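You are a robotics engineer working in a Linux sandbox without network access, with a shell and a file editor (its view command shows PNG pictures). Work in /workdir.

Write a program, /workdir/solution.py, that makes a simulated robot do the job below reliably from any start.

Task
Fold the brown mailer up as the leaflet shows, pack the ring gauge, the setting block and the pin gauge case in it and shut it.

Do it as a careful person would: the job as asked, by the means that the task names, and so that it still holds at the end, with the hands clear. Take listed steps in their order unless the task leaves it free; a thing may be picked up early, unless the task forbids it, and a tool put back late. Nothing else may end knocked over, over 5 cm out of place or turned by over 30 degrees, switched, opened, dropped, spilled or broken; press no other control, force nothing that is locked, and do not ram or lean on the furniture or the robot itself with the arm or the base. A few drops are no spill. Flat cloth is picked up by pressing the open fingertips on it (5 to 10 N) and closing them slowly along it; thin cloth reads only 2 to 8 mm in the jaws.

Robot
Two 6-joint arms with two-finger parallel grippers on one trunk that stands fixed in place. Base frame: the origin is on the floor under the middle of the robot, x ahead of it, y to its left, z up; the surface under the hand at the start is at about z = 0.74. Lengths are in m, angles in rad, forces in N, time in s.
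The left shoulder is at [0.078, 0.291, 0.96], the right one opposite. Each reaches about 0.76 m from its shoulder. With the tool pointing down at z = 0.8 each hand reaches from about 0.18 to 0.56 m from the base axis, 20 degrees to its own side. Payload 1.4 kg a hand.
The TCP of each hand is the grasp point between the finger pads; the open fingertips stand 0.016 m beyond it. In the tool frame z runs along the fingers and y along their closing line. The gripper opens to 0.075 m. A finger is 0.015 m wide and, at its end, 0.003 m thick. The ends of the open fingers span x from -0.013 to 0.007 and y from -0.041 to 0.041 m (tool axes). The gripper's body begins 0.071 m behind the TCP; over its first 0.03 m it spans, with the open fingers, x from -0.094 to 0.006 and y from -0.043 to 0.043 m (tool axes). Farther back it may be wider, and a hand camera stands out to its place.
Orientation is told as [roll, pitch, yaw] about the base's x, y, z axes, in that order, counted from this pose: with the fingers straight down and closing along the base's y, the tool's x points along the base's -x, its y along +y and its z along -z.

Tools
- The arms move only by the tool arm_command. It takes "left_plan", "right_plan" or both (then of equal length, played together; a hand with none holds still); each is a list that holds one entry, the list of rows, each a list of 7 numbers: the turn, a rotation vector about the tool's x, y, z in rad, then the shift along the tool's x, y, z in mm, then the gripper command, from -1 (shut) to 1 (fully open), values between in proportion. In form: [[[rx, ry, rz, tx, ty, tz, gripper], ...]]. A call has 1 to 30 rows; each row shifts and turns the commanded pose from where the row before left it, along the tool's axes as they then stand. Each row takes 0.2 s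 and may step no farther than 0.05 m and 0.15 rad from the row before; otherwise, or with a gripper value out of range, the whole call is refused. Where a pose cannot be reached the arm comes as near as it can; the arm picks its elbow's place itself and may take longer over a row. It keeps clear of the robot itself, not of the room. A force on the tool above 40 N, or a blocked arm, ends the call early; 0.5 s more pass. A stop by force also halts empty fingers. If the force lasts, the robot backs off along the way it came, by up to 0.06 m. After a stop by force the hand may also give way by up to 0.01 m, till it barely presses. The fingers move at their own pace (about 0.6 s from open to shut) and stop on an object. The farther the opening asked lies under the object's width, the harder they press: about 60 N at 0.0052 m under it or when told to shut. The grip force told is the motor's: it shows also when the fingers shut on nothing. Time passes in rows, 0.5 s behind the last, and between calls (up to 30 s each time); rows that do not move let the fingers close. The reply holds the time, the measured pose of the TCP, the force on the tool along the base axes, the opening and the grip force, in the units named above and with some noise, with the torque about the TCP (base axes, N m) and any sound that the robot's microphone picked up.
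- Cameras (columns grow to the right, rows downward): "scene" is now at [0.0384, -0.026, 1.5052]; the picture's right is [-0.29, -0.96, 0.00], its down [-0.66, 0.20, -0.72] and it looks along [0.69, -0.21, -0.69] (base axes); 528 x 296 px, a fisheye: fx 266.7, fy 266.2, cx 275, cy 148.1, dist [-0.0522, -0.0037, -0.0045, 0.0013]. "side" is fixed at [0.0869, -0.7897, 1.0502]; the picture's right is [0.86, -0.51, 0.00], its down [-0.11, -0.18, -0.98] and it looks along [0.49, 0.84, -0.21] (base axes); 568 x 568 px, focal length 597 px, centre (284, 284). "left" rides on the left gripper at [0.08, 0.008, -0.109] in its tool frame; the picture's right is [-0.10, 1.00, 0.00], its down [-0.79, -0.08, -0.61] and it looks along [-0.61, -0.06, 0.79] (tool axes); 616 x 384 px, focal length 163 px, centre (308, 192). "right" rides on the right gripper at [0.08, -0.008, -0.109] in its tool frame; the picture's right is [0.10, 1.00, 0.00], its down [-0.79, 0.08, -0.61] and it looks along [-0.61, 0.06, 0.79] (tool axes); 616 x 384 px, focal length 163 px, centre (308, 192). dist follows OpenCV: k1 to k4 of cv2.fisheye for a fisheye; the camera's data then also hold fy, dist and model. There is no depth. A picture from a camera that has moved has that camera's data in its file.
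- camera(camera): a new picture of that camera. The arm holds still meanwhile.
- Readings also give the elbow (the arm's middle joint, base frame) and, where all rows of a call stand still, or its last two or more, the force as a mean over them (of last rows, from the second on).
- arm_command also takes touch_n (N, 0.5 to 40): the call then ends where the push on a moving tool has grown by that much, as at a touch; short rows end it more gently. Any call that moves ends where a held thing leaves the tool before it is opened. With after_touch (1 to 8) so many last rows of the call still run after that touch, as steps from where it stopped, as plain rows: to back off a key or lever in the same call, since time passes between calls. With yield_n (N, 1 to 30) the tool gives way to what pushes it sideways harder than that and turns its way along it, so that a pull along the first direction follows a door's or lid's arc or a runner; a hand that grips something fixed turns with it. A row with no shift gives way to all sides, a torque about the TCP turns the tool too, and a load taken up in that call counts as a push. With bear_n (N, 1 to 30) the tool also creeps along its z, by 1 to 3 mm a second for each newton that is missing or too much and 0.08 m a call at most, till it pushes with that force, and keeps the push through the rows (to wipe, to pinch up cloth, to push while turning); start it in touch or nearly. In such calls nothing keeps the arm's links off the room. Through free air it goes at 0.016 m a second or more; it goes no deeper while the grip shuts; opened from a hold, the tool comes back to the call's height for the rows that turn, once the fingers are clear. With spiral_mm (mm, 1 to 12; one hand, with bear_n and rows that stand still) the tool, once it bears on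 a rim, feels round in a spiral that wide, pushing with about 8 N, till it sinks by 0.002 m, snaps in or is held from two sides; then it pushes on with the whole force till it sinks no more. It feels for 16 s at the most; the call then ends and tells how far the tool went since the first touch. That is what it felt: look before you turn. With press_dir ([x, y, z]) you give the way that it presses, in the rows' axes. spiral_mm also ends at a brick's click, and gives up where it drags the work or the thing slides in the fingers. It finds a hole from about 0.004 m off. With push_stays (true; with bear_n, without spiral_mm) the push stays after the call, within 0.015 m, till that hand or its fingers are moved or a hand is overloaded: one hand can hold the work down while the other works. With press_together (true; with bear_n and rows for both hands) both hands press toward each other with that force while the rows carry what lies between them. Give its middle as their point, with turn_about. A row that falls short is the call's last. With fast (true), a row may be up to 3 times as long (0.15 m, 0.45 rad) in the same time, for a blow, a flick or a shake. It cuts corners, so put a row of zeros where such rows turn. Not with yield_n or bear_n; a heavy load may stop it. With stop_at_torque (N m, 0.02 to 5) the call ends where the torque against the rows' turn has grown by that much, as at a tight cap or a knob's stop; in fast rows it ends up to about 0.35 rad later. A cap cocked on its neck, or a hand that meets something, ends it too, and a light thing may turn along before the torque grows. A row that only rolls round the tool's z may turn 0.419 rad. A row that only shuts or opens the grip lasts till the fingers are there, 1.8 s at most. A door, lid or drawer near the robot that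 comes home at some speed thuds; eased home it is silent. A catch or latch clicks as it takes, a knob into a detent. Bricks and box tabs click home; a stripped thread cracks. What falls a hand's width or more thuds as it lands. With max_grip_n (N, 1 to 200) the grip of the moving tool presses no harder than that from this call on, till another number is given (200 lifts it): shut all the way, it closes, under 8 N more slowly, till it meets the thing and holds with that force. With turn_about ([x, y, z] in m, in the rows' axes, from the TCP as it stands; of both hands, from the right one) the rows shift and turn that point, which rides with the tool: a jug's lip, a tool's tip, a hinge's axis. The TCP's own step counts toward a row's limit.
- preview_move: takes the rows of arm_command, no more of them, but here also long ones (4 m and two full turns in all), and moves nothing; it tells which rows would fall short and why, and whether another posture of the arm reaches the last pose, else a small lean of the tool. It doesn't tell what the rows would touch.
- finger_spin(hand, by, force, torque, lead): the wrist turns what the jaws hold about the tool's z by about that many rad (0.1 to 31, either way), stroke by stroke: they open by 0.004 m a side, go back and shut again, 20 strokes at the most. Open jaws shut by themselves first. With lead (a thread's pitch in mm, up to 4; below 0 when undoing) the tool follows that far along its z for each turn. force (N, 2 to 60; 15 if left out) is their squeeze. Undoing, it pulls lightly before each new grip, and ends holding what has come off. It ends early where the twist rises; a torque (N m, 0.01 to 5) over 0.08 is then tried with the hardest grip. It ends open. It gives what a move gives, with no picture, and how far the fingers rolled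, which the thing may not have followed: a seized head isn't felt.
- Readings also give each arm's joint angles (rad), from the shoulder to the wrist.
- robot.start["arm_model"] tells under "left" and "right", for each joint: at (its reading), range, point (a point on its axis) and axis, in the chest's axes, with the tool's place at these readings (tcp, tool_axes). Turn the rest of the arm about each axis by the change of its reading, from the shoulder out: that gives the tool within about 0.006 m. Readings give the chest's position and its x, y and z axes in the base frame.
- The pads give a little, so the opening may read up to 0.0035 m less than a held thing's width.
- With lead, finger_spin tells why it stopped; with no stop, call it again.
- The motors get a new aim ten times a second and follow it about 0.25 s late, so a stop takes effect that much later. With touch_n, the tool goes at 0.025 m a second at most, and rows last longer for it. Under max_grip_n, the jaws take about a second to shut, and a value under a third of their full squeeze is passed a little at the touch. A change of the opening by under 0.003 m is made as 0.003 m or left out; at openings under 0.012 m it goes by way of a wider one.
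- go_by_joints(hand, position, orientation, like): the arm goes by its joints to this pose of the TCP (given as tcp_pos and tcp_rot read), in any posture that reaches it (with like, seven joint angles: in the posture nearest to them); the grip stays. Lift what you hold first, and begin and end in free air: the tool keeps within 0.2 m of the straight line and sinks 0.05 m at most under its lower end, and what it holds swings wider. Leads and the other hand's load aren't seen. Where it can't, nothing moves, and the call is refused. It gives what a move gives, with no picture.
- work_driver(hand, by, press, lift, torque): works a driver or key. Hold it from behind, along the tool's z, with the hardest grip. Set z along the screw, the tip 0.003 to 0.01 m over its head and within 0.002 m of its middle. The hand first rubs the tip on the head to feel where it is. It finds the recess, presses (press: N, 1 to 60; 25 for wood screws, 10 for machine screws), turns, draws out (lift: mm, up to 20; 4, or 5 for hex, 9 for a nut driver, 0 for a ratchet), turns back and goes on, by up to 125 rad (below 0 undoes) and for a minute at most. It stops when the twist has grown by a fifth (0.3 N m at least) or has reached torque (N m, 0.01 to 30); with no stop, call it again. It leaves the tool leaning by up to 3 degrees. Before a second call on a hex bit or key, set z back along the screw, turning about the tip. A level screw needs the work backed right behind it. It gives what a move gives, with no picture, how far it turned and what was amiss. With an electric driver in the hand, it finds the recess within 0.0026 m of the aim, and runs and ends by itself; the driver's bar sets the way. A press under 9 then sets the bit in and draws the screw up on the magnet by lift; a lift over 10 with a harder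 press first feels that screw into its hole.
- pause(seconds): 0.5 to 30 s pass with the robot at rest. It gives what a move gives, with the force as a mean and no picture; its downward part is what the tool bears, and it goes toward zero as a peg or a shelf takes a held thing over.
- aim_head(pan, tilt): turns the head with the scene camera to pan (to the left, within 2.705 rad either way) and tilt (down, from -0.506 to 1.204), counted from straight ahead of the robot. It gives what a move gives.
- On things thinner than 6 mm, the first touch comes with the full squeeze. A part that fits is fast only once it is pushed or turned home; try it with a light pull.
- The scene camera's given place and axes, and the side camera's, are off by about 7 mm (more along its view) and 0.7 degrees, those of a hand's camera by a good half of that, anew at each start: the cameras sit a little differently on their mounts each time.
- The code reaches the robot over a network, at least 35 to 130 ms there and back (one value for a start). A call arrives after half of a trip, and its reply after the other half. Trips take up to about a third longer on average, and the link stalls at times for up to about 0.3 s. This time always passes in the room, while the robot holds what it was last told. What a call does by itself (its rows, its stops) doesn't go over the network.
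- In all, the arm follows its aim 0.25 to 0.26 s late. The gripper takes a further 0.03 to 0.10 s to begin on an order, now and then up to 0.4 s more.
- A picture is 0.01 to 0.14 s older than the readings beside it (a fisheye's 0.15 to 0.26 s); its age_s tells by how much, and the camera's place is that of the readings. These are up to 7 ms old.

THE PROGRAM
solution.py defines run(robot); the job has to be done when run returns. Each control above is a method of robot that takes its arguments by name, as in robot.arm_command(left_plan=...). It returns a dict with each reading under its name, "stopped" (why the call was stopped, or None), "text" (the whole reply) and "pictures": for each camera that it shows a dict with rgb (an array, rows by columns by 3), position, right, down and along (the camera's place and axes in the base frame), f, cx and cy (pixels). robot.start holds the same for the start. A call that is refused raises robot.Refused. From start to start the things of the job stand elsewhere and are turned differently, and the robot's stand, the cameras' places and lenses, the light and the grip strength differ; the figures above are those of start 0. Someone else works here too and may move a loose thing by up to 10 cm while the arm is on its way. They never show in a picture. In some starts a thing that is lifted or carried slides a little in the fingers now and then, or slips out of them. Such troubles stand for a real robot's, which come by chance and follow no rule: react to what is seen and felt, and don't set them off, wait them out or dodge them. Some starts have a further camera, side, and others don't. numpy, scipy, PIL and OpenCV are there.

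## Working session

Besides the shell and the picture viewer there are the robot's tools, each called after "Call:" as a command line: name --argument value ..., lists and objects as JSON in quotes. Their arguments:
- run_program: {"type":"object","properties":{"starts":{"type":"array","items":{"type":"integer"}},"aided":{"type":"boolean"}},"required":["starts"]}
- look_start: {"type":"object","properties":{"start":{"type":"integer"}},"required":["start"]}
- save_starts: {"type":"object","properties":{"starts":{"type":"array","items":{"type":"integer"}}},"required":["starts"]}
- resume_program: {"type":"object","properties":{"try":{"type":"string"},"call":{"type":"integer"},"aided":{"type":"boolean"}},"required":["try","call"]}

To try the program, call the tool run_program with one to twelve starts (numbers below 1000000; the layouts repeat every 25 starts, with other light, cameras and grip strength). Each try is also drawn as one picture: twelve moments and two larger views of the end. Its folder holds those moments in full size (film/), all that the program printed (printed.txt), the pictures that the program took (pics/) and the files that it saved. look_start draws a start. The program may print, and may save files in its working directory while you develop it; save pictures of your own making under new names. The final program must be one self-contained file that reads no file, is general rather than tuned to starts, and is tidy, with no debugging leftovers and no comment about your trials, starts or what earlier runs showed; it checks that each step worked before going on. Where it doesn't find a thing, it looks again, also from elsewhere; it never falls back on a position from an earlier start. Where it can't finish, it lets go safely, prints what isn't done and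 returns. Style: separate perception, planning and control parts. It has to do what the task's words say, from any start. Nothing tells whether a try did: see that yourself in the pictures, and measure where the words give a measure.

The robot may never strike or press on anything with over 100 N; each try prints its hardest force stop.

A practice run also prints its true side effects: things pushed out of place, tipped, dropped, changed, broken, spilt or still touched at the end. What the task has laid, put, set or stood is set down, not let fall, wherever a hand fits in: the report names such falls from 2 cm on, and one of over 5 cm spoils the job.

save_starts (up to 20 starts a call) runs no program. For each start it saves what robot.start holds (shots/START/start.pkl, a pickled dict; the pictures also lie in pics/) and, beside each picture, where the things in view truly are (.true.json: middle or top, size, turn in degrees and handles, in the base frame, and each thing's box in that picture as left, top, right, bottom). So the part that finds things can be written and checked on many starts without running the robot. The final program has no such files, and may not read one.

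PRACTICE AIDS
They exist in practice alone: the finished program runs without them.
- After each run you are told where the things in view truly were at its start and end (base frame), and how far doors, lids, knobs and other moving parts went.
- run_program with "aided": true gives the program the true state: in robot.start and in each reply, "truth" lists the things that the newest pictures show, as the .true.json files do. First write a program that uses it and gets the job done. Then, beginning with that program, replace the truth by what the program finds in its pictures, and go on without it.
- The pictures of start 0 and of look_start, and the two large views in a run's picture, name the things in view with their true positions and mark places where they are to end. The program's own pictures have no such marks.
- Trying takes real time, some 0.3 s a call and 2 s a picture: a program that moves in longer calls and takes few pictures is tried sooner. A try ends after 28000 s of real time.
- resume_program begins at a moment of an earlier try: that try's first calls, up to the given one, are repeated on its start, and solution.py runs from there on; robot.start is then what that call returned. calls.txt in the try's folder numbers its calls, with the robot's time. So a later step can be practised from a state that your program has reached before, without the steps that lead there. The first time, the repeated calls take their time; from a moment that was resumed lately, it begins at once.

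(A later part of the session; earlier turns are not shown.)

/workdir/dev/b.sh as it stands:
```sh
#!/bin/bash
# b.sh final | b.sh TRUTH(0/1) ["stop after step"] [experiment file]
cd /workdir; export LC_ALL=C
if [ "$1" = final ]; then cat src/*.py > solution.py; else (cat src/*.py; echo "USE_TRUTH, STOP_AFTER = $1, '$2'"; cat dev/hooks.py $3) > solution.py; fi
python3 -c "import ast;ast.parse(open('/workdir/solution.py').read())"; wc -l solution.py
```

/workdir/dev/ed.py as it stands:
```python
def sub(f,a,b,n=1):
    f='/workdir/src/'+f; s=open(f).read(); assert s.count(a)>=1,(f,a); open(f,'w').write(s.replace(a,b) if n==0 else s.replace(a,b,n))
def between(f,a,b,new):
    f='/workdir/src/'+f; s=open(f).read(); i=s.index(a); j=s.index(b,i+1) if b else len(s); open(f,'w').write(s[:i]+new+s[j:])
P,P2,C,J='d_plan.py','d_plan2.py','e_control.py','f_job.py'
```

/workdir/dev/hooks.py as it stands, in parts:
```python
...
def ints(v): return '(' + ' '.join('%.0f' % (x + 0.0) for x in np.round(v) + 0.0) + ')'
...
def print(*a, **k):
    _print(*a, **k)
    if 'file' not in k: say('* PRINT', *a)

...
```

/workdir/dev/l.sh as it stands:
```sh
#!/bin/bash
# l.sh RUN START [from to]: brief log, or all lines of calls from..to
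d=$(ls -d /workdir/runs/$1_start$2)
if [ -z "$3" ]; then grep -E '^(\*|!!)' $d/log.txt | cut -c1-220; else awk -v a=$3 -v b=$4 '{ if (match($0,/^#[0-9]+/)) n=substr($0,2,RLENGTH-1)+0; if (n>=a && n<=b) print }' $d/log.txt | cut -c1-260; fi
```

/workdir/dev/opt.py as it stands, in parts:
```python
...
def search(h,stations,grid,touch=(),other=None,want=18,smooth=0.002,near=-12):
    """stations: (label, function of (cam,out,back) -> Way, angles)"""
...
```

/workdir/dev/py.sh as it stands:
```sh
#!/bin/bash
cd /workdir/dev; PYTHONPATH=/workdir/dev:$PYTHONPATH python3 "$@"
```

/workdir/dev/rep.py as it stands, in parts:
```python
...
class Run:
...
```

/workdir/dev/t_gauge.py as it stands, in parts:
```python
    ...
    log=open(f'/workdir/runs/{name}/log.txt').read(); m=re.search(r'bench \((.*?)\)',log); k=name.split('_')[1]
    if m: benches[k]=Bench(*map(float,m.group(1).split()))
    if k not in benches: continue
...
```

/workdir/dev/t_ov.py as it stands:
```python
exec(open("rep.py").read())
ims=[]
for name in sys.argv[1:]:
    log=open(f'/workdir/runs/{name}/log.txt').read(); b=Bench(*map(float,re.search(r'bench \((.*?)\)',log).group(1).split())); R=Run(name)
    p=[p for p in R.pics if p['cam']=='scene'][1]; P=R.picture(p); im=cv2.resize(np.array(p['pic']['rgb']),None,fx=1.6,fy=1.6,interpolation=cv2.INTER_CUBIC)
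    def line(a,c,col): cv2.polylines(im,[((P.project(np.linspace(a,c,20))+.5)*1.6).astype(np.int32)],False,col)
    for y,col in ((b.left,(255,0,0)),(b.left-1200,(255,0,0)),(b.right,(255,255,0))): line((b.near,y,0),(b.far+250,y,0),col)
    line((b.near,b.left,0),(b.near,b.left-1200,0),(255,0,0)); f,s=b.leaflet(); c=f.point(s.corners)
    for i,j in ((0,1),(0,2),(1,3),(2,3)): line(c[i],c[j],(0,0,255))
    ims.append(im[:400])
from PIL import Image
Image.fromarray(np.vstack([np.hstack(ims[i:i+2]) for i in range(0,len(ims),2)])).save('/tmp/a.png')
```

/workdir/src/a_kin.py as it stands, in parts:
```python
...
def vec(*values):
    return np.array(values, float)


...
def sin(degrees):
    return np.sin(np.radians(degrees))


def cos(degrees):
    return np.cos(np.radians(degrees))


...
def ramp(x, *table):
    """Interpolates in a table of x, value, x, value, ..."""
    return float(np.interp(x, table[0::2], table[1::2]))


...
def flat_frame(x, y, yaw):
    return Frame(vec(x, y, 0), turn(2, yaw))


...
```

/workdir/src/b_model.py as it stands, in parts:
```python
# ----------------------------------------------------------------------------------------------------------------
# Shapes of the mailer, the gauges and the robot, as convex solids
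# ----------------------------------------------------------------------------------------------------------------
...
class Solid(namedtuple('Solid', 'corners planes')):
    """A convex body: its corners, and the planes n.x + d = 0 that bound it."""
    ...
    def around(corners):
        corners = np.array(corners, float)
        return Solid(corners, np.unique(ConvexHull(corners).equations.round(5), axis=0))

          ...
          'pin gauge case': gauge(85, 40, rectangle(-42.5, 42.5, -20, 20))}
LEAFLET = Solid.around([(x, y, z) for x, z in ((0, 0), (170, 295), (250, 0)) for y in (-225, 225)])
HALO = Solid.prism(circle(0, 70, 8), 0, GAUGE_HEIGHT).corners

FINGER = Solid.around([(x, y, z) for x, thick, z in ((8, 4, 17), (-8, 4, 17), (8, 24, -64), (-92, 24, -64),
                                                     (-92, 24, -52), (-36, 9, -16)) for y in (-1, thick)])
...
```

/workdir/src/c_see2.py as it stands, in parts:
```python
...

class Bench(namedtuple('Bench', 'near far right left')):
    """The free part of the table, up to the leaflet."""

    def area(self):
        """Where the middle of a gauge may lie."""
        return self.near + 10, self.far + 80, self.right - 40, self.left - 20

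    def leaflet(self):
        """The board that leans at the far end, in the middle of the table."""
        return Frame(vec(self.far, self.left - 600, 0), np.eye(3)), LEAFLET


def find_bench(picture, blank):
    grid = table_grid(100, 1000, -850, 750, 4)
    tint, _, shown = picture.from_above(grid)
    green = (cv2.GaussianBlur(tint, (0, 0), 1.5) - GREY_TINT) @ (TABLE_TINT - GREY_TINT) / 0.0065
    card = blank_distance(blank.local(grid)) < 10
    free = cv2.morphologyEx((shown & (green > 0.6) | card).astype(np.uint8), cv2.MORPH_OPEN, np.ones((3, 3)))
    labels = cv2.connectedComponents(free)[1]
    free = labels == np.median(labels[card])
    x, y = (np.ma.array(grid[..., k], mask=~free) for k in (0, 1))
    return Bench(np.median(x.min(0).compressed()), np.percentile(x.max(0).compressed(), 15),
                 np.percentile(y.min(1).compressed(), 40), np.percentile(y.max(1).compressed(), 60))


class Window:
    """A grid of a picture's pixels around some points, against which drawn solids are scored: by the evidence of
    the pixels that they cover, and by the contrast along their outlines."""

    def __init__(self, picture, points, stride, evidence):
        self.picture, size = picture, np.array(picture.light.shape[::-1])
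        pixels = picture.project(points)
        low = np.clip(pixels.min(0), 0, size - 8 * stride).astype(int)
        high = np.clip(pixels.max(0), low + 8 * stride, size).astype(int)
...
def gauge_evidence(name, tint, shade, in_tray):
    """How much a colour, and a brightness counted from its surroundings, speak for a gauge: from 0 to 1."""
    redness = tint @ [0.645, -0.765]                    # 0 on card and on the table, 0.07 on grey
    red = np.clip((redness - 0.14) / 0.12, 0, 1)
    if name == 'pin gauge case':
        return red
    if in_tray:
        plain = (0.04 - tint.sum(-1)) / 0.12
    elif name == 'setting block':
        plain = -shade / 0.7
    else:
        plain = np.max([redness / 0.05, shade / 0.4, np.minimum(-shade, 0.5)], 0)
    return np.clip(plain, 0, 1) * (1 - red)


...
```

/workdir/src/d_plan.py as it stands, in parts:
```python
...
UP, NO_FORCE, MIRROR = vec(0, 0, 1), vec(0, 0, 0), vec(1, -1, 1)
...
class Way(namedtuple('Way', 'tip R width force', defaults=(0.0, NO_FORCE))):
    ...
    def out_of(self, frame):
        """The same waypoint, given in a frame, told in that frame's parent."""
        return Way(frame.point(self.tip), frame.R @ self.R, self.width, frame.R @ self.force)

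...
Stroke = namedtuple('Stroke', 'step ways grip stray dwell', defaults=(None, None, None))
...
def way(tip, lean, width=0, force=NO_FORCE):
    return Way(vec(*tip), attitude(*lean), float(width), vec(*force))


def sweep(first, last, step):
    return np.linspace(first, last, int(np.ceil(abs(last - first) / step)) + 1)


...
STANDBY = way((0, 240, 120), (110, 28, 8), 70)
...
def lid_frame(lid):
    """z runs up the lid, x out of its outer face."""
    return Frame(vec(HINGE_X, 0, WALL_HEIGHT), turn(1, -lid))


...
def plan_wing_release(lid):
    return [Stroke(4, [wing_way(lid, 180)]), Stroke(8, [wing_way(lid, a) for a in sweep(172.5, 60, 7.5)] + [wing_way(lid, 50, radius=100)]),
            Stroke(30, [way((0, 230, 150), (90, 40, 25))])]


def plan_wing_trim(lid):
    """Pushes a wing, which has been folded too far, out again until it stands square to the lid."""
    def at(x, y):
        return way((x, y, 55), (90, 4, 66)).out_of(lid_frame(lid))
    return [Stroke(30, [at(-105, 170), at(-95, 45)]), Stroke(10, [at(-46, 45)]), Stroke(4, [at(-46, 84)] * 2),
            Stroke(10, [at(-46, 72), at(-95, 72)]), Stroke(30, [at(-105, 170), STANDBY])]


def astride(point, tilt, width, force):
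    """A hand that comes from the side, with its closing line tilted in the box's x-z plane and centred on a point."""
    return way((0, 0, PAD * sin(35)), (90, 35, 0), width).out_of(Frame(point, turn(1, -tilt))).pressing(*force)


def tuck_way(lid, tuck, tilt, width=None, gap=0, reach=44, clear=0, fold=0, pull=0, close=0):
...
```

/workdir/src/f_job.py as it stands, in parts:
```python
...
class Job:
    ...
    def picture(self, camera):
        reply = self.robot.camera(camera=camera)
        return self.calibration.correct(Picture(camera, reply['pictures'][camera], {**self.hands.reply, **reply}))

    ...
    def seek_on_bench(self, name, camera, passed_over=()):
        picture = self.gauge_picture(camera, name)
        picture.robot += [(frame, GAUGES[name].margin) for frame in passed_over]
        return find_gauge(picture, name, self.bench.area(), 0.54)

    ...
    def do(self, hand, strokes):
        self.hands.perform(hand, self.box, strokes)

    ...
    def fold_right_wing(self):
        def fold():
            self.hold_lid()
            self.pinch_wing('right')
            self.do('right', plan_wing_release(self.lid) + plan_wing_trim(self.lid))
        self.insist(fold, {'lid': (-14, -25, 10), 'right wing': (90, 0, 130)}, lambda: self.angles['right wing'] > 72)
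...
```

View /tmp/a.png

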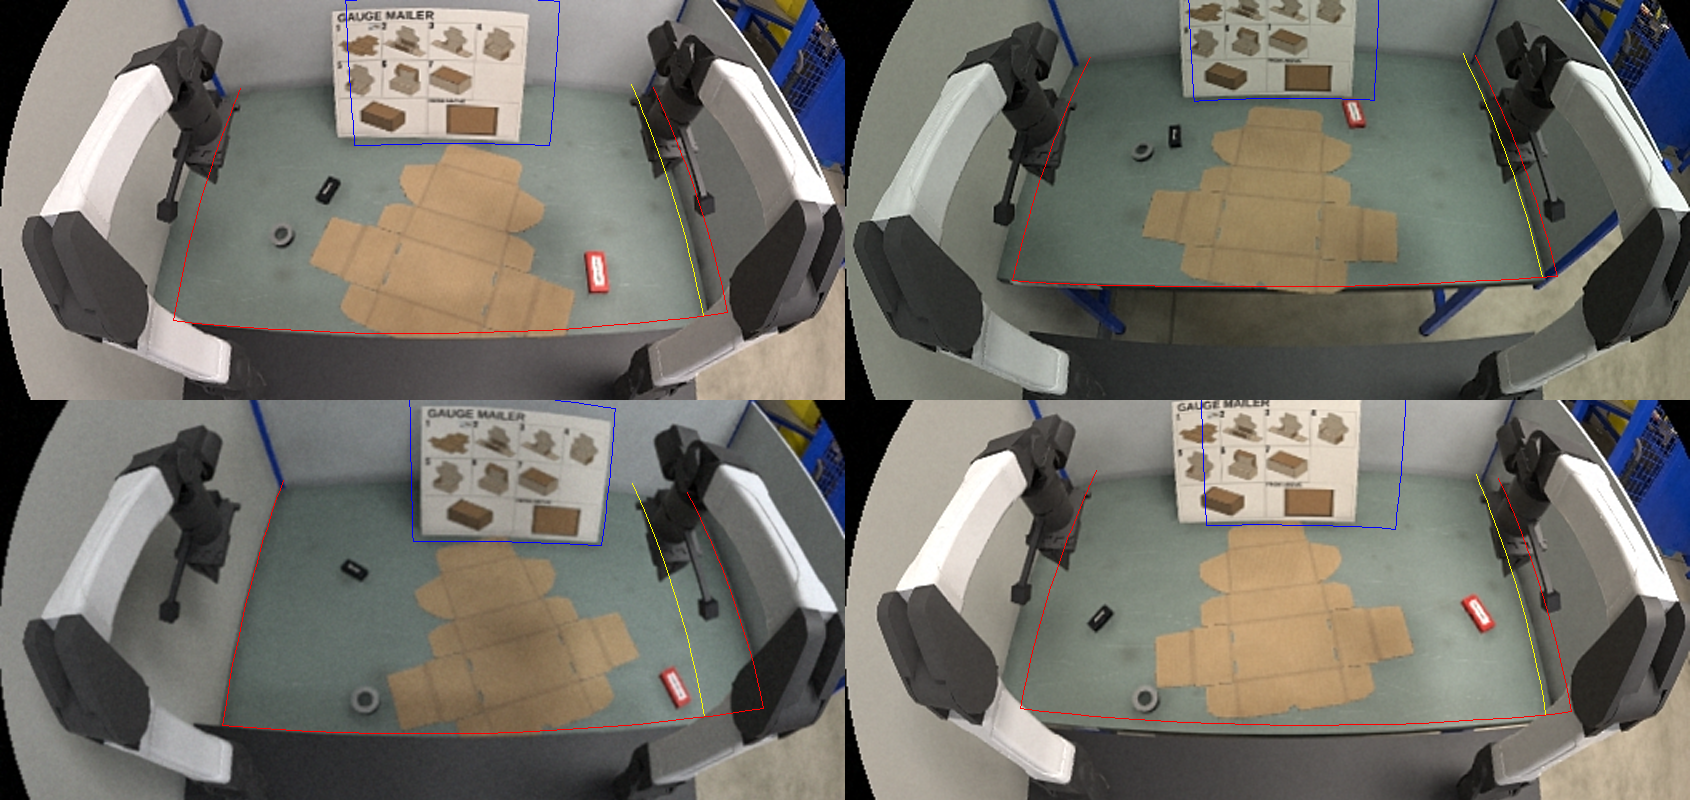

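```bash
cd /workdir && PYTHONPATH=dev python3 - <<'EOF'
from ed import *
between('c_see2.py', 'class Bench', 'def find_bench', '''class Bench(namedtuple('Bench', 'near far right left')):
    """The free part of the table, up to the leaflet that leans at the middle of its far end."""

    def area(self):
        """Where the middle of a gauge may lie."""
        return self.near + 10, self.far + 80, self.right + 20, self.left - 20

    def leaflet(self):
        return flat_frame(self.far, (self.left + self.right) / 2, 0), LEAFLET


''')
between('c_see2.py', '    x, y = (np.ma.array', 'class Window', '''    x, y = np.ma.array(grid[..., 0], mask=~free), grid[0, :, 1]
    ends = x.max(0).filled(np.inf)
    far = np.percentile(ends[np.abs(y - blank.p[1]) < 300], 35)
    middle = np.median(y[(np.abs(ends - far) < 40) & (np.abs(y - blank.p[1]) < 350)])
    return Bench(np.median(x.min(0).compressed()), far, middle - TABLE_WIDTH / 2, middle + TABLE_WIDTH / 2)


''')
sub('b_model.py', '''LEAFLET = Solid.around([(x, y, z) for x, z in ((0, 0), (170, 295), (250, 0)) for y in (-225, 225)])
HALO = ''', 'HALO = ')
sub('b_model.py', '''FINGER = Solid''', '''TABLE_WIDTH = 1200
LEAFLET = Solid.around([(x, y, z) for x, z in ((0, 0), (170, 295), (250, 0)) for y in (-225, 225)])

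FINGER = Solid''')
sub('b_model.py', 'Shapes of the mailer, the gauges and the robot', 'Shapes of the mailer, the gauges, the leaflet and the robot')
sub('c_see2.py', '''    red = np.clip((redness - 0.14) / 0.12, 0, 1)
    if name == 'pin gauge case':
        return red
''', '''    coloured = np.clip((redness - 0.14) / 0.12, 0, 1)
    if name == 'pin gauge case':
        return coloured * (tint[..., 0] > -0.1)
''')
sub('c_see2.py', "(1 - red)", "(1 - coloured)")
sub('../dev/t_ov.py', "P=R.picture(p); im", "P=R.picture(p); b0=b; b=find_bench(P,flat_frame(*map(float,re.search(r'blank \\((.*?)\\)',log).group(1).split()))); print(name,ints(b0),ints(b)); im")
sub('../dev/t_ov.py', "fx=1.6,fy=1.6", "fx=1.0,fy=1.0"); sub('../dev/t_ov.py', "+.5)*1.6", "+.5)*1.0"); sub('../dev/t_ov.py', "im[:400]", "im[:240]")
sub('../dev/t_ov.py', "ims[i:i+2]) for i in range(0,len(ims),2)", "ims[i:i+3]) for i in range(0,len(ims),3)")
sub('../dev/t_gauge.py', "if m: benches[k]=Bench(*map(float,m.group(1).split()))", "if m: R=Run(name); benches[k]=find_bench(R.picture([p for p in R.pics if p['cam']=='scene'][1]),flat_frame(*map(float,re.search(r'blank \\((.*?)\\)',log).group(1).split())))")
EOF
dev/py.sh t_ov.py 106_start1 110_start39 106_start5 110_start29 106_start7 106_start18 110_start28 110_start31 110_start33 110_start34 095_start0 092_start2; dev/py.sh t_gauge.py 095 | tail -22 | grep -v "tray hand"| cut -c1-100
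```

```text
106_start1 (208 640 -562 562) (208 648 -582 618)
110_start39 (308 796 -570 585) (308 800 -550 650)
106_start5 (208 648 -566 430) (208 656 -782 418)
110_start29 (208 680 -558 563) (208 684 -550 650)
106_start7 (244 736 -574 578) (244 737 -614 586)
106_start18 (208 572 -574 582) (208 576 -606 594)
110_start28 (208 688 -573 542) (208 688 -658 542)
110_start31 (248 732 -582 534) (248 732 -670 530)
110_start33 (208 644 -538 542) (208 648 -672 528)
110_start34 (208 644 -570 570) (208 648 -608 592)
095_start0 (246 736 -578 526) (246 740 -690 510)
092_start2 (248 736 -570 568) (248 740 -604 596)
106_start5 50 close setting block 0.69 (2 8 1) vis 1.0
  false 106_start5 346 setting block 0.55 (760 64 -8) bench (208 656 -782 418) s(587 253) r(351 295)
106_start5 366 close ring gauge 0.68 (-10 0 0) vis 1.0
  false 106_start7 42 setting block 0.54 (432 334 48) bench (244 737 -614 586) s(651 231) r(439 345)
  false 110_start31 43 setting block 0.48 (477 330 39) bench (248 732 -670 530) s(587 164) r(490 339
  false 110_start39 43 setting block 0.50 (626 306 30) bench (308 800 -550 650) s(672 237) r(633 310
close pin  true 6 0.57 0.59 0.61 0.62 0.64 0.64
close ring true 10 0.56 0.57 0.61 0.65 0.65 0.65 0.67
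close sett true 14 0.59 0.60 0.61 0.66 0.67 0.68 0.69
head pin  true 27 0.63 0.64 0.64 0.64 0.65 0.68 0.69
head ring false 11 0.36 0.35 0.34 0.33 0.28
head ring true 28 0.66 0.69 0.69 0.72 0.72 0.73 0.73
head sett false 28 0.55 0.54 0.52 0.50 0.49
head sett true 30 0.72 0.73 0.75 0.76 0.77 0.77 0.77
tray head ring true 5 0.70 0.70 0.76 0.80 0.81
tray head sett false 4 0.33 0.24 0.19 0.11
tray head sett true 7 0.73 0.78 0.80 0.82 0.83 0.83 0.83
```

View /tmp/a.png

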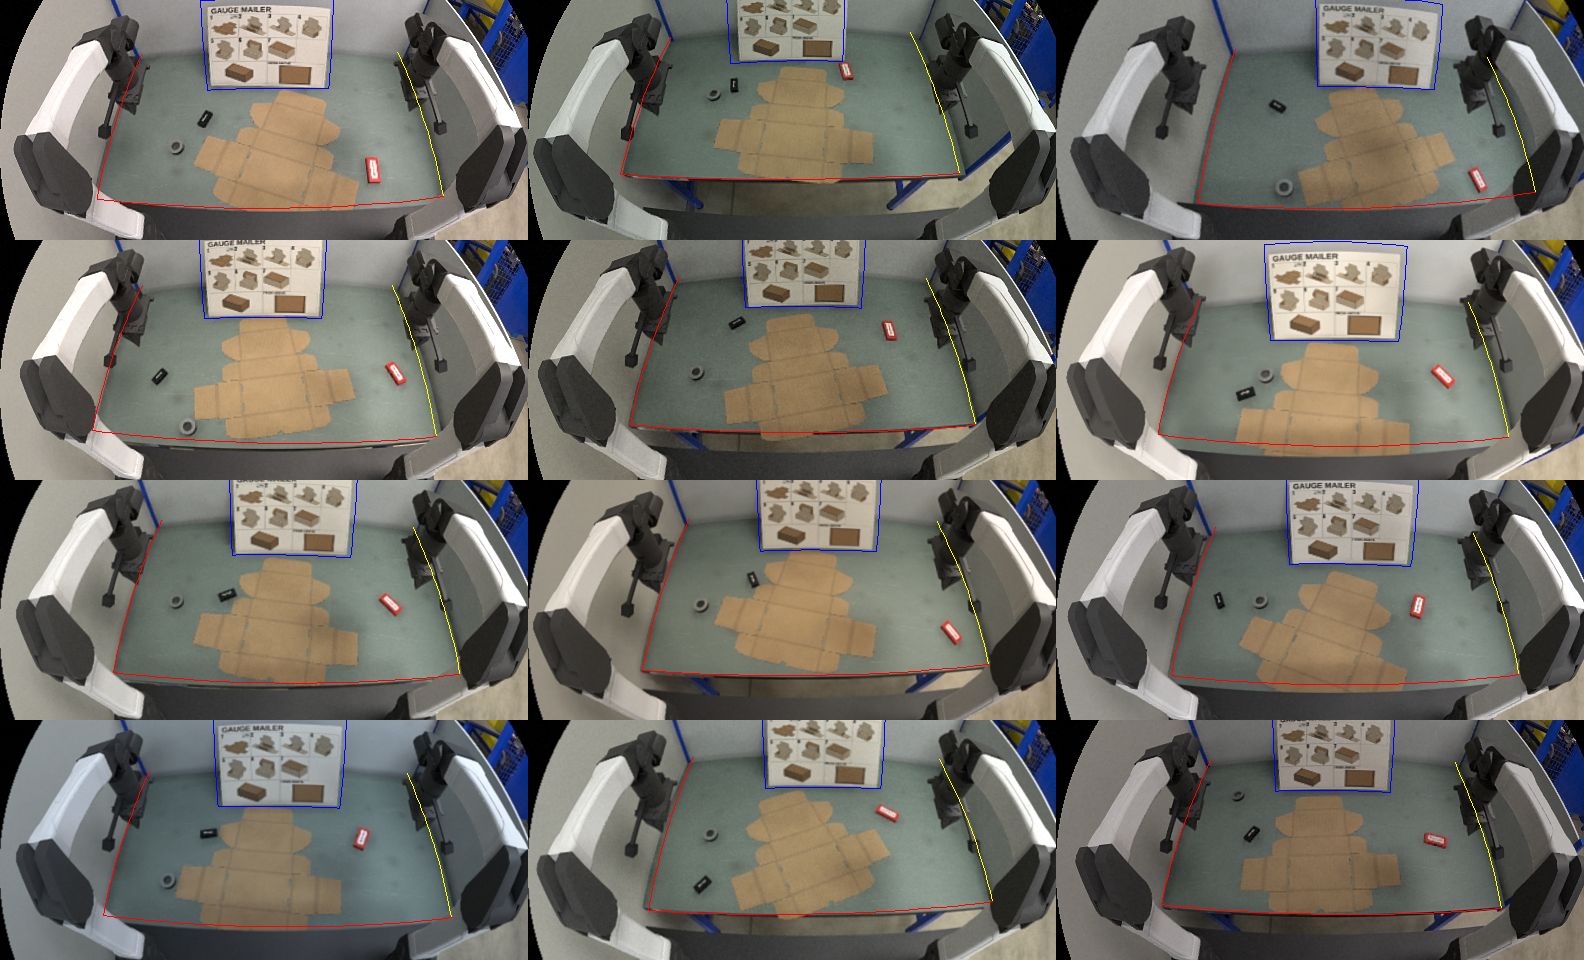

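```bash
cd /workdir && PYTHONPATH=dev python3 - <<'EOF'
from ed import *
sub('c_see2.py', "< 300], 35)", "< 300], 20)")
sub(J, "self.bench.area(), 0.54)", "self.bench.area(), 0.56)")
EOF
dev/b.sh 0
```

```text
2052 solution.py
```

Call:
resume_program --try "110_start29" --call 333 --aided true

```text
start 29: the program ran to its end; ended at 1015 s after 132 calls; force stops 0; side effects: none; picture: runs/112_start29/film.png
truly, at the start (base frame, m): brown mailer middle [0.376, -0.001, 0.741], turned -82.0 degrees; ring gauge middle [0.259, 0.26, 0.748], turned -92.0 degrees; brown mailer inside top [0.38, -0.001, 0.743], turned -82.0 degrees; setting block middle [0.438, 0.394, 0.748], turned 144.0 degrees; pin gauge case middle [0.447, -0.425, 0.748], turned -156.0 degrees; brown mailer left wall top middle [0.351, 0.177, 0.741], turned to 0.0 degrees (shut 90.0, open 0.0); brown mailer left inner wall middle [0.346, 0.216, 0.741], turned to 0.0 degrees (shut 90.0, open 0.0); brown mailer left outer wall middle [0.357, 0.137, 0.741], turned to -0.0 degrees (shut 90.0, open 0.0); brown mailer left back ear middle [0.454, 0.138, 0.741], turned to 0.0 degrees (shut 90.0, open 0.0); brown mailer left front ear middle [0.263, 0.111, 0.741], turned to -0.0 degrees (shut 90.0, open 0.0); brown mailer right front ear middle [0.298, -0.141, 0.741], turned to 0.0 degrees (shut 90.0, open 0.0); brown mailer front wall middle [0.279, -0.015, 0.741], turned to 0.0 degrees (shut 90.0, open 0.0); brown mailer left lid wing middle [0.552, 0.144, 0.742], turned to 0.0 degrees (shut 90.0, open 0.0); brown mailer back wall middle [0.473, 0.012, 0.741], turned to 0.0 degrees (shut 90.0, open 0.0); brown mailer right outer wall middle [0.396, -0.14, 0.741], turned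 to -0.0 degrees (shut 90.0, open 0.0); brown mailer right wall top middle [0.401, -0.179, 0.741], turned to 0.0 degrees (shut 90.0, open 0.0)
truly, at the end (base frame, m): ring gauge middle [0.395, 0.044, 0.751], turned -119.0 degrees; setting block middle [0.4, -0.005, 0.751], turned 179.0 degrees; pin gauge case middle [0.397, -0.053, 0.751], turned -178.0 degrees; brown mailer right wall top middle [0.4, -0.105, 0.814], turned to 92.6 degrees (shut 90.0, open 0.0); brown mailer left wall top middle [0.397, 0.096, 0.814], turned to 91.8 degrees (shut 90.0, open 0.0); brown mailer right outer wall middle [0.4, -0.108, 0.778], turned to 89.6 degrees (shut 90.0, open 0.0); brown mailer left outer wall middle [0.397, 0.099, 0.778], turned to 89.6 degrees (shut 90.0, open 0.0); brown mailer right lid wing middle [0.402, -0.094, 0.785], turned to 95.0 degrees (shut 90.0, open 0.0); brown mailer left lid wing middle [0.399, 0.081, 0.785], turned to 102.7 degrees (shut 90.0, open 0.0); brown mailer lid middle [0.399, -0.005, 0.812], turned to 91.5 degrees (shut 90.0, open 0.0); brown mailer tuck flap middle [0.34, -0.006, 0.777], turned to 88.1 degrees (shut 90.0, open 0.0); brown mailer front wall middle [0.337, -0.006, 0.778], turned to 89.4 degrees (shut 90.0, open 0.0); brown mailer back wall middle [0.46, -0.003, 0.778], turned to 90.7 degrees (shut 90.0, open 0.0); leaflet middle [0.798, 0.039, 0.873], turned -91.0 degrees
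truly, parts that move: brown mailer left wall top turns from 90 (shut) to 0 (open) degrees: 0 at the start, 0 to 94.2 on the way, 91.8 at the end; brown mailer left inner wall turns from 90 (shut) to 0 (open) degrees: 0 at the start, 0 to 87.6 on the way, 87.6 at the end; brown mailer left outer wall turns from 90 (shut) to 0 (open) degrees: -0 at the start, -0 to 90 on the way, 89.6 at the end; brown mailer left back ear turns from 90 (shut) to 0 (open) degrees: 0 at the start, 0 to 0 on the way, 0 at the end; brown mailer left front ear turns from 90 (shut) to 0 (open) degrees: -0 at the start, -0 to 89.6 on the way, 89.5 at the end; brown mailer right front ear turns from 90 (shut) to 0 (open) degrees: 0 at the start, 0 to 0 on the way, 0 at the end; brown mailer front wall turns from 90 (shut) to 0 (open) degrees: 0 at the start, 0 to 89.6 on the way, 89.4 at the end; brown mailer left lid wing turns from 90 (shut) to 0 (open) degrees: 0 at the start, 0 to 172 on the way, 102.7 at the end
DONE
```

```bash
cd /workdir && dev/l.sh 112 29 | cut -c1-150; dev/l.sh 112 29 405 466 | grep -v '^\*' | cut -c1-150
```

```text
* restored /workdir/runs/110_start29/marks.pkl 11
* == pack the setting block (resume at 333; 0 s real)
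* look #337 1s box (382 5 -1) err(-1 3 0)
* locate setting block (422 396 146) err (1 -1 1)
* tray scene setting block (7 -5 -5) true (2 -4 -179)
* locate setting block (387 2 -6) err (4 2 -6)
* == pack the ring gauge (resume at 360; 34 s real)
* locate ring gauge (332 456 0) err (2 -1 -40)
* tray scene ring gauge (3 47 1) true (-2 48 -121)
* locate ring gauge (384 54 0) err (4 1 -58)
* == pack the pin gauge case (resume at 383; 62 s real)
* locate pin gauge case (445 -422 26) err (0 -1 1)
* tray scene pin gauge case (16 -54 1) true (-2 -49 -179)
* locate pin gauge case (396 -47 0) err (18 -2 0)
* == fold the left wing in (resume at 406; 90 s real)
* look #410 2s box (382 5 -1) err(-1 3 0) Lid=-16/-18 T=0/0?
* look #422 2s box (384 2 -1) err(-2 3 1) Lid=-10/-16
* == fold the right wing in (resume at 422; 128 s real)
* look #436 2s box (383 0 0) err(-1 1 1) Lid=-11/-16 Rw=116/95
* == fold the tuck flap (resume at 436; 174 s real)
* look #441 2s box (383 0 0) err(1 2 0) Lid=-13/-16 T=115/115 Rw=116/95
* look #452 2s box (385 -2 1) err(-1 3 -1) Lw=99/103 Rw=116/95
* == shut the lid (resume at 452; 221 s real)
!! #455 ['stopped in row 7 (right hand): the held thing left the tool; the commanded pose is now the measured one']
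* look #465 2s box (390 -2 2) err(-3 5 0) Lid=97/92 T=110/88 Rw=116/95
* PRINT DONE
* end 465 F=89 B=91 Lfe=90 Lbe=90 Lo=90 Lt=92 Li=88 Lw=103 Rfe=90 Ro=90 Rt=93 Rbe=90 Ri=87 Lid=92 T=88 Rw=95
#405 | l12 (-16 338 265) e(2 1 0) F(0 0 -1) w0 | r12 (-5 -352 265) e(0 0 -3) F(-3 2 -4) w0
#407 | l13 (0 240 120) e(-2 -2 -4) F(-4 0 0) w70 | r13 (0 -240 120) e(-3 1 -4) F(-3 0 1) w70
#411 | r10 (101 -130 244) e(-1 0 -2) F(-6 0 -2) w60
#412 | r7 (101 -58 222) e(-2 0 -5) F(1 -1 1) w60
#413 | r13 (89 -58 222) e(-4 -2 -4) F(-1 -1 8) w2   >> B=90 Li=87 Lid=-9 T=11 box=(384 4 -1) setting=(386 4 3 176 0) ring=(382 52 3 -122 0) pin=(380 -
#414 | l11 (107 136 102) e(2 -1 0) F(0 1 0) w24   >> Lid=-10
#415 | l3 (87 136 107) e(1 -2 -2) F(5 2 -2) w24   >> Lw=3
#416 | l29 (69 60 112) e(-1 3 -1) F(-6 4 0) w6 | r29 (89 -58 222) e(1 -4 -5) F(0 -1 7) w2   >> B=91 Lw=172 Rt=93 Lid=-14 T=16 box=(384 3 -1) setting=(
#417 | l5 (69 60 112) e(-1 3 -6) F(-3 6 13) w6   >> F=90 Lid=-15 pin=(380 -47 3 179 0)
#418 | r6 (89 -58 222) e(3 -2 -2) F(1 -1 -1) w30   >> Lt=92 T=5 setting=(387 2 3 176 0)
#419 | r11 (86 -190 224) e(-2 -1 -1) F(3 0 1) w60   >> Lid=-16 T=4 box=(384 2 -1) ring=(382 50 3 -122 0) pin=(381 -47 3 179 0)
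#423 | r13 (107 -136 102) e(0 2 -1) F(-3 0 1) w24   >> box=(384 2 0) setting=(387 1 3 177 0) ring=(382 49 3 -122 0) pin=(381 -47 3 180 0)
#424 | r3 (87 -136 107) e(1 1 -4) F(5 -2 -2) w24   >> Rw=12
#425 | l29 (68 62 112) e(-1 2 -5) F(0 3 12) w5 | r29 (69 -60 112) e(0 -8 0) F(-4 -4 1) w7   >> B=90 Rw=172 box=(383 1 -1) setting=(386 0 3 176 0) ring
#426 | r1 (69 -60 112) e(0 -8 0) F(-3 -4 1) w7   >> box=(383 1 0)
#427 | r24 (23 -159 123) e(-2 -1 -2) F(1 1 -1) w50   >> Rw=95 ring=(381 48 3 -122 0) pin=(380 -49 3 180 0)
#428 | r7 (0 -230 150) e(-1 1 -1) F(3 -2 1) w0   >> box=(383 0 0) setting=(386 0 3 177 0)
#429 | r13 (-17 -45 151) e(-1 1 -3) F(0 -4 1) w0
#430 | r5 (30 -45 139) e(1 0 -2) F(-4 -4 1) w0
#431 | r11 (30 -84 139) e(0 0 -1) F(2 3 -1) w0   >> pin=(380 -50 3 180 0)
#432 | r7 (-17 -72 151) e(-1 0 -2) F(2 2 -1) w0
#433 | r14 (0 -240 120) e(0 0 -3) F(-1 1 -1) w70   >> setting=(386 -1 3 177 0) ring=(381 48 3 -121 0)
#437 | r15 (132 0 240) e(2 0 2) F(-2 -2 0) w10   >> box=(384 0 0) ring=(381 47 3 -121 0)
#438 | r25 (74 0 195) e(1 -1 -3) F(-4 -1 4) w56   >> T=115 box=(383 0 0) pin=(381 -49 3 180 0)
#442 | l5 (69 60 112) e(-2 3 0) F(3 4 -2) w5   >> box=(385 -3 1) setting=(387 -3 3 178 0) ring=(381 45 3 -120 0) pin=(383 -52 3 -179 0)
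#443 | l24 (23 159 123) e(0 -1 -1) F(3 1 -1) w50   >> Lw=113 Lid=-15
#444 | l7 (0 230 150) e(1 0 1) F(4 1 -1) w0
#445 | l13 (-17 45 151) e(1 0 -3) F(-1 5 0) w0
#446 | l5 (30 45 139) e(2 -1 -2) F(-2 2 0) w0
#447 | l11 (30 84 139) e(-1 -22 -1) F(-1 -5 -1) w0 a(-4 1 -3)   >> Lw=110 T=114 pin=(383 -51 3 -179 0)
#448 | l7 (-17 72 151) e(1 0 -1) F(1 -2 0) w0   >> Lw=103 Lid=-14 box=(385 -2 1) pin=(384 -51 3 -179 0)
#449 | l14 (0 240 120) e(1 -2 -2) F(-5 -1 0) w70   >> Lid=-13
#453 | r26 (-9 0 137) e(1 2 8) F(2 0 3) w48   >> B=91 Lid=33 T=113
#454 | r8 (-9 0 137) e(-2 3 6) F(0 0 4) w41   >> Ri=87 Lid=37 T=114 ring=(381 46 3 -120 0)
#455 | r21 (-28 0 96) e(5 2 36) F(-1 -1 1) w39 a(1 17 0)   >> Lid=48 T=112 ring=(382 46 3 -120 0)
!! #455 ['stopped in row 7 (right hand): the held thing left the tool; the commanded pose is now the measured one']
#458 | r16 (-28 0 96) e(-5 1 -2) F(-1 -1 5) w40   >> Lid=72 T=111 box=(390 -2 2) setting=(391 -2 3 179 0) ring=(385 47 3 -119 0) pin=(388 -50 3 -178 0
#459 | r3 (-32 0 94) e(-4 1 -3) F(0 1 0) w55   >> Li=88 Lid=71 T=103
#460 | r14 (-50 0 70) e(-7 -8 -5) F(-7 -3 15) w75   >> F=89 Lid=92 T=88 box=(389 -2 2) pin=(387 -50 3 -178 0)
#461 | r12 (-32 0 117) e(1 0 1) F(0 1 -3) w75   >> box=(390 -2 2) pin=(388 -50 3 -178 0)
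#462 | r11 (0 -240 120) e(-2 -1 -2) F(0 1 2) w70
```

```bash
cd /workdir && PYTHONPATH=dev python3 - <<'EOF'
from ed import *
between(P, 'def plan_wing_trim', 'def astride', '''def plan_wing_trim(lid):
    """Pushes a wing, which has set too far in while it was held, out again so that it comes to rest square to the lid."""
    def at(x, y, force=NO_FORCE):
        return way((x, y, 55), (90, 4, 66), 0, force).out_of(lid_frame(lid))

    def push(a, force):
        return at(-48 * sin(a) - 9 * cos(a), 92 + 48 * cos(a) - 9 * sin(a), force * vec(cos(a), sin(a), 0))
    return [Stroke(30, [at(-105, 170), at(-95, 45)]), Stroke(10, [at(-46, 45)]),
            Stroke(5, [push(a, ramp(a, 70, 4, 100, 3, 115, 0)) for a in sweep(115, 70, 9)]),
            Stroke(10, [push(100, 0), at(-95, 72)]), Stroke(30, [at(-105, 170), STANDBY])]


''')
sub(J, "self.do('right', plan_wing_release(self.lid) + plan_wing_trim(self.lid))", "self.do('right', plan_wing_release(self.lid) + [Stroke(30, [STANDBY])])")
EOF
dev/b.sh 0; dev/py.sh dry.py 636 208 434 2>&1 | cut -c1-200 | tail
```

```text
2056 solution.py
places (301 -66 0) (375 -66 0)
  1 find the mailer [10] l(117 416 265) r(-26 -259 265) : wall l -103@0(-92 57 -55)
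  56 raise the back wall [15] l(180 205 75) : ROW -1@0
  122 fold the right ears in [19] r(107 -195 16) : ROW -1@0
calls 255
```

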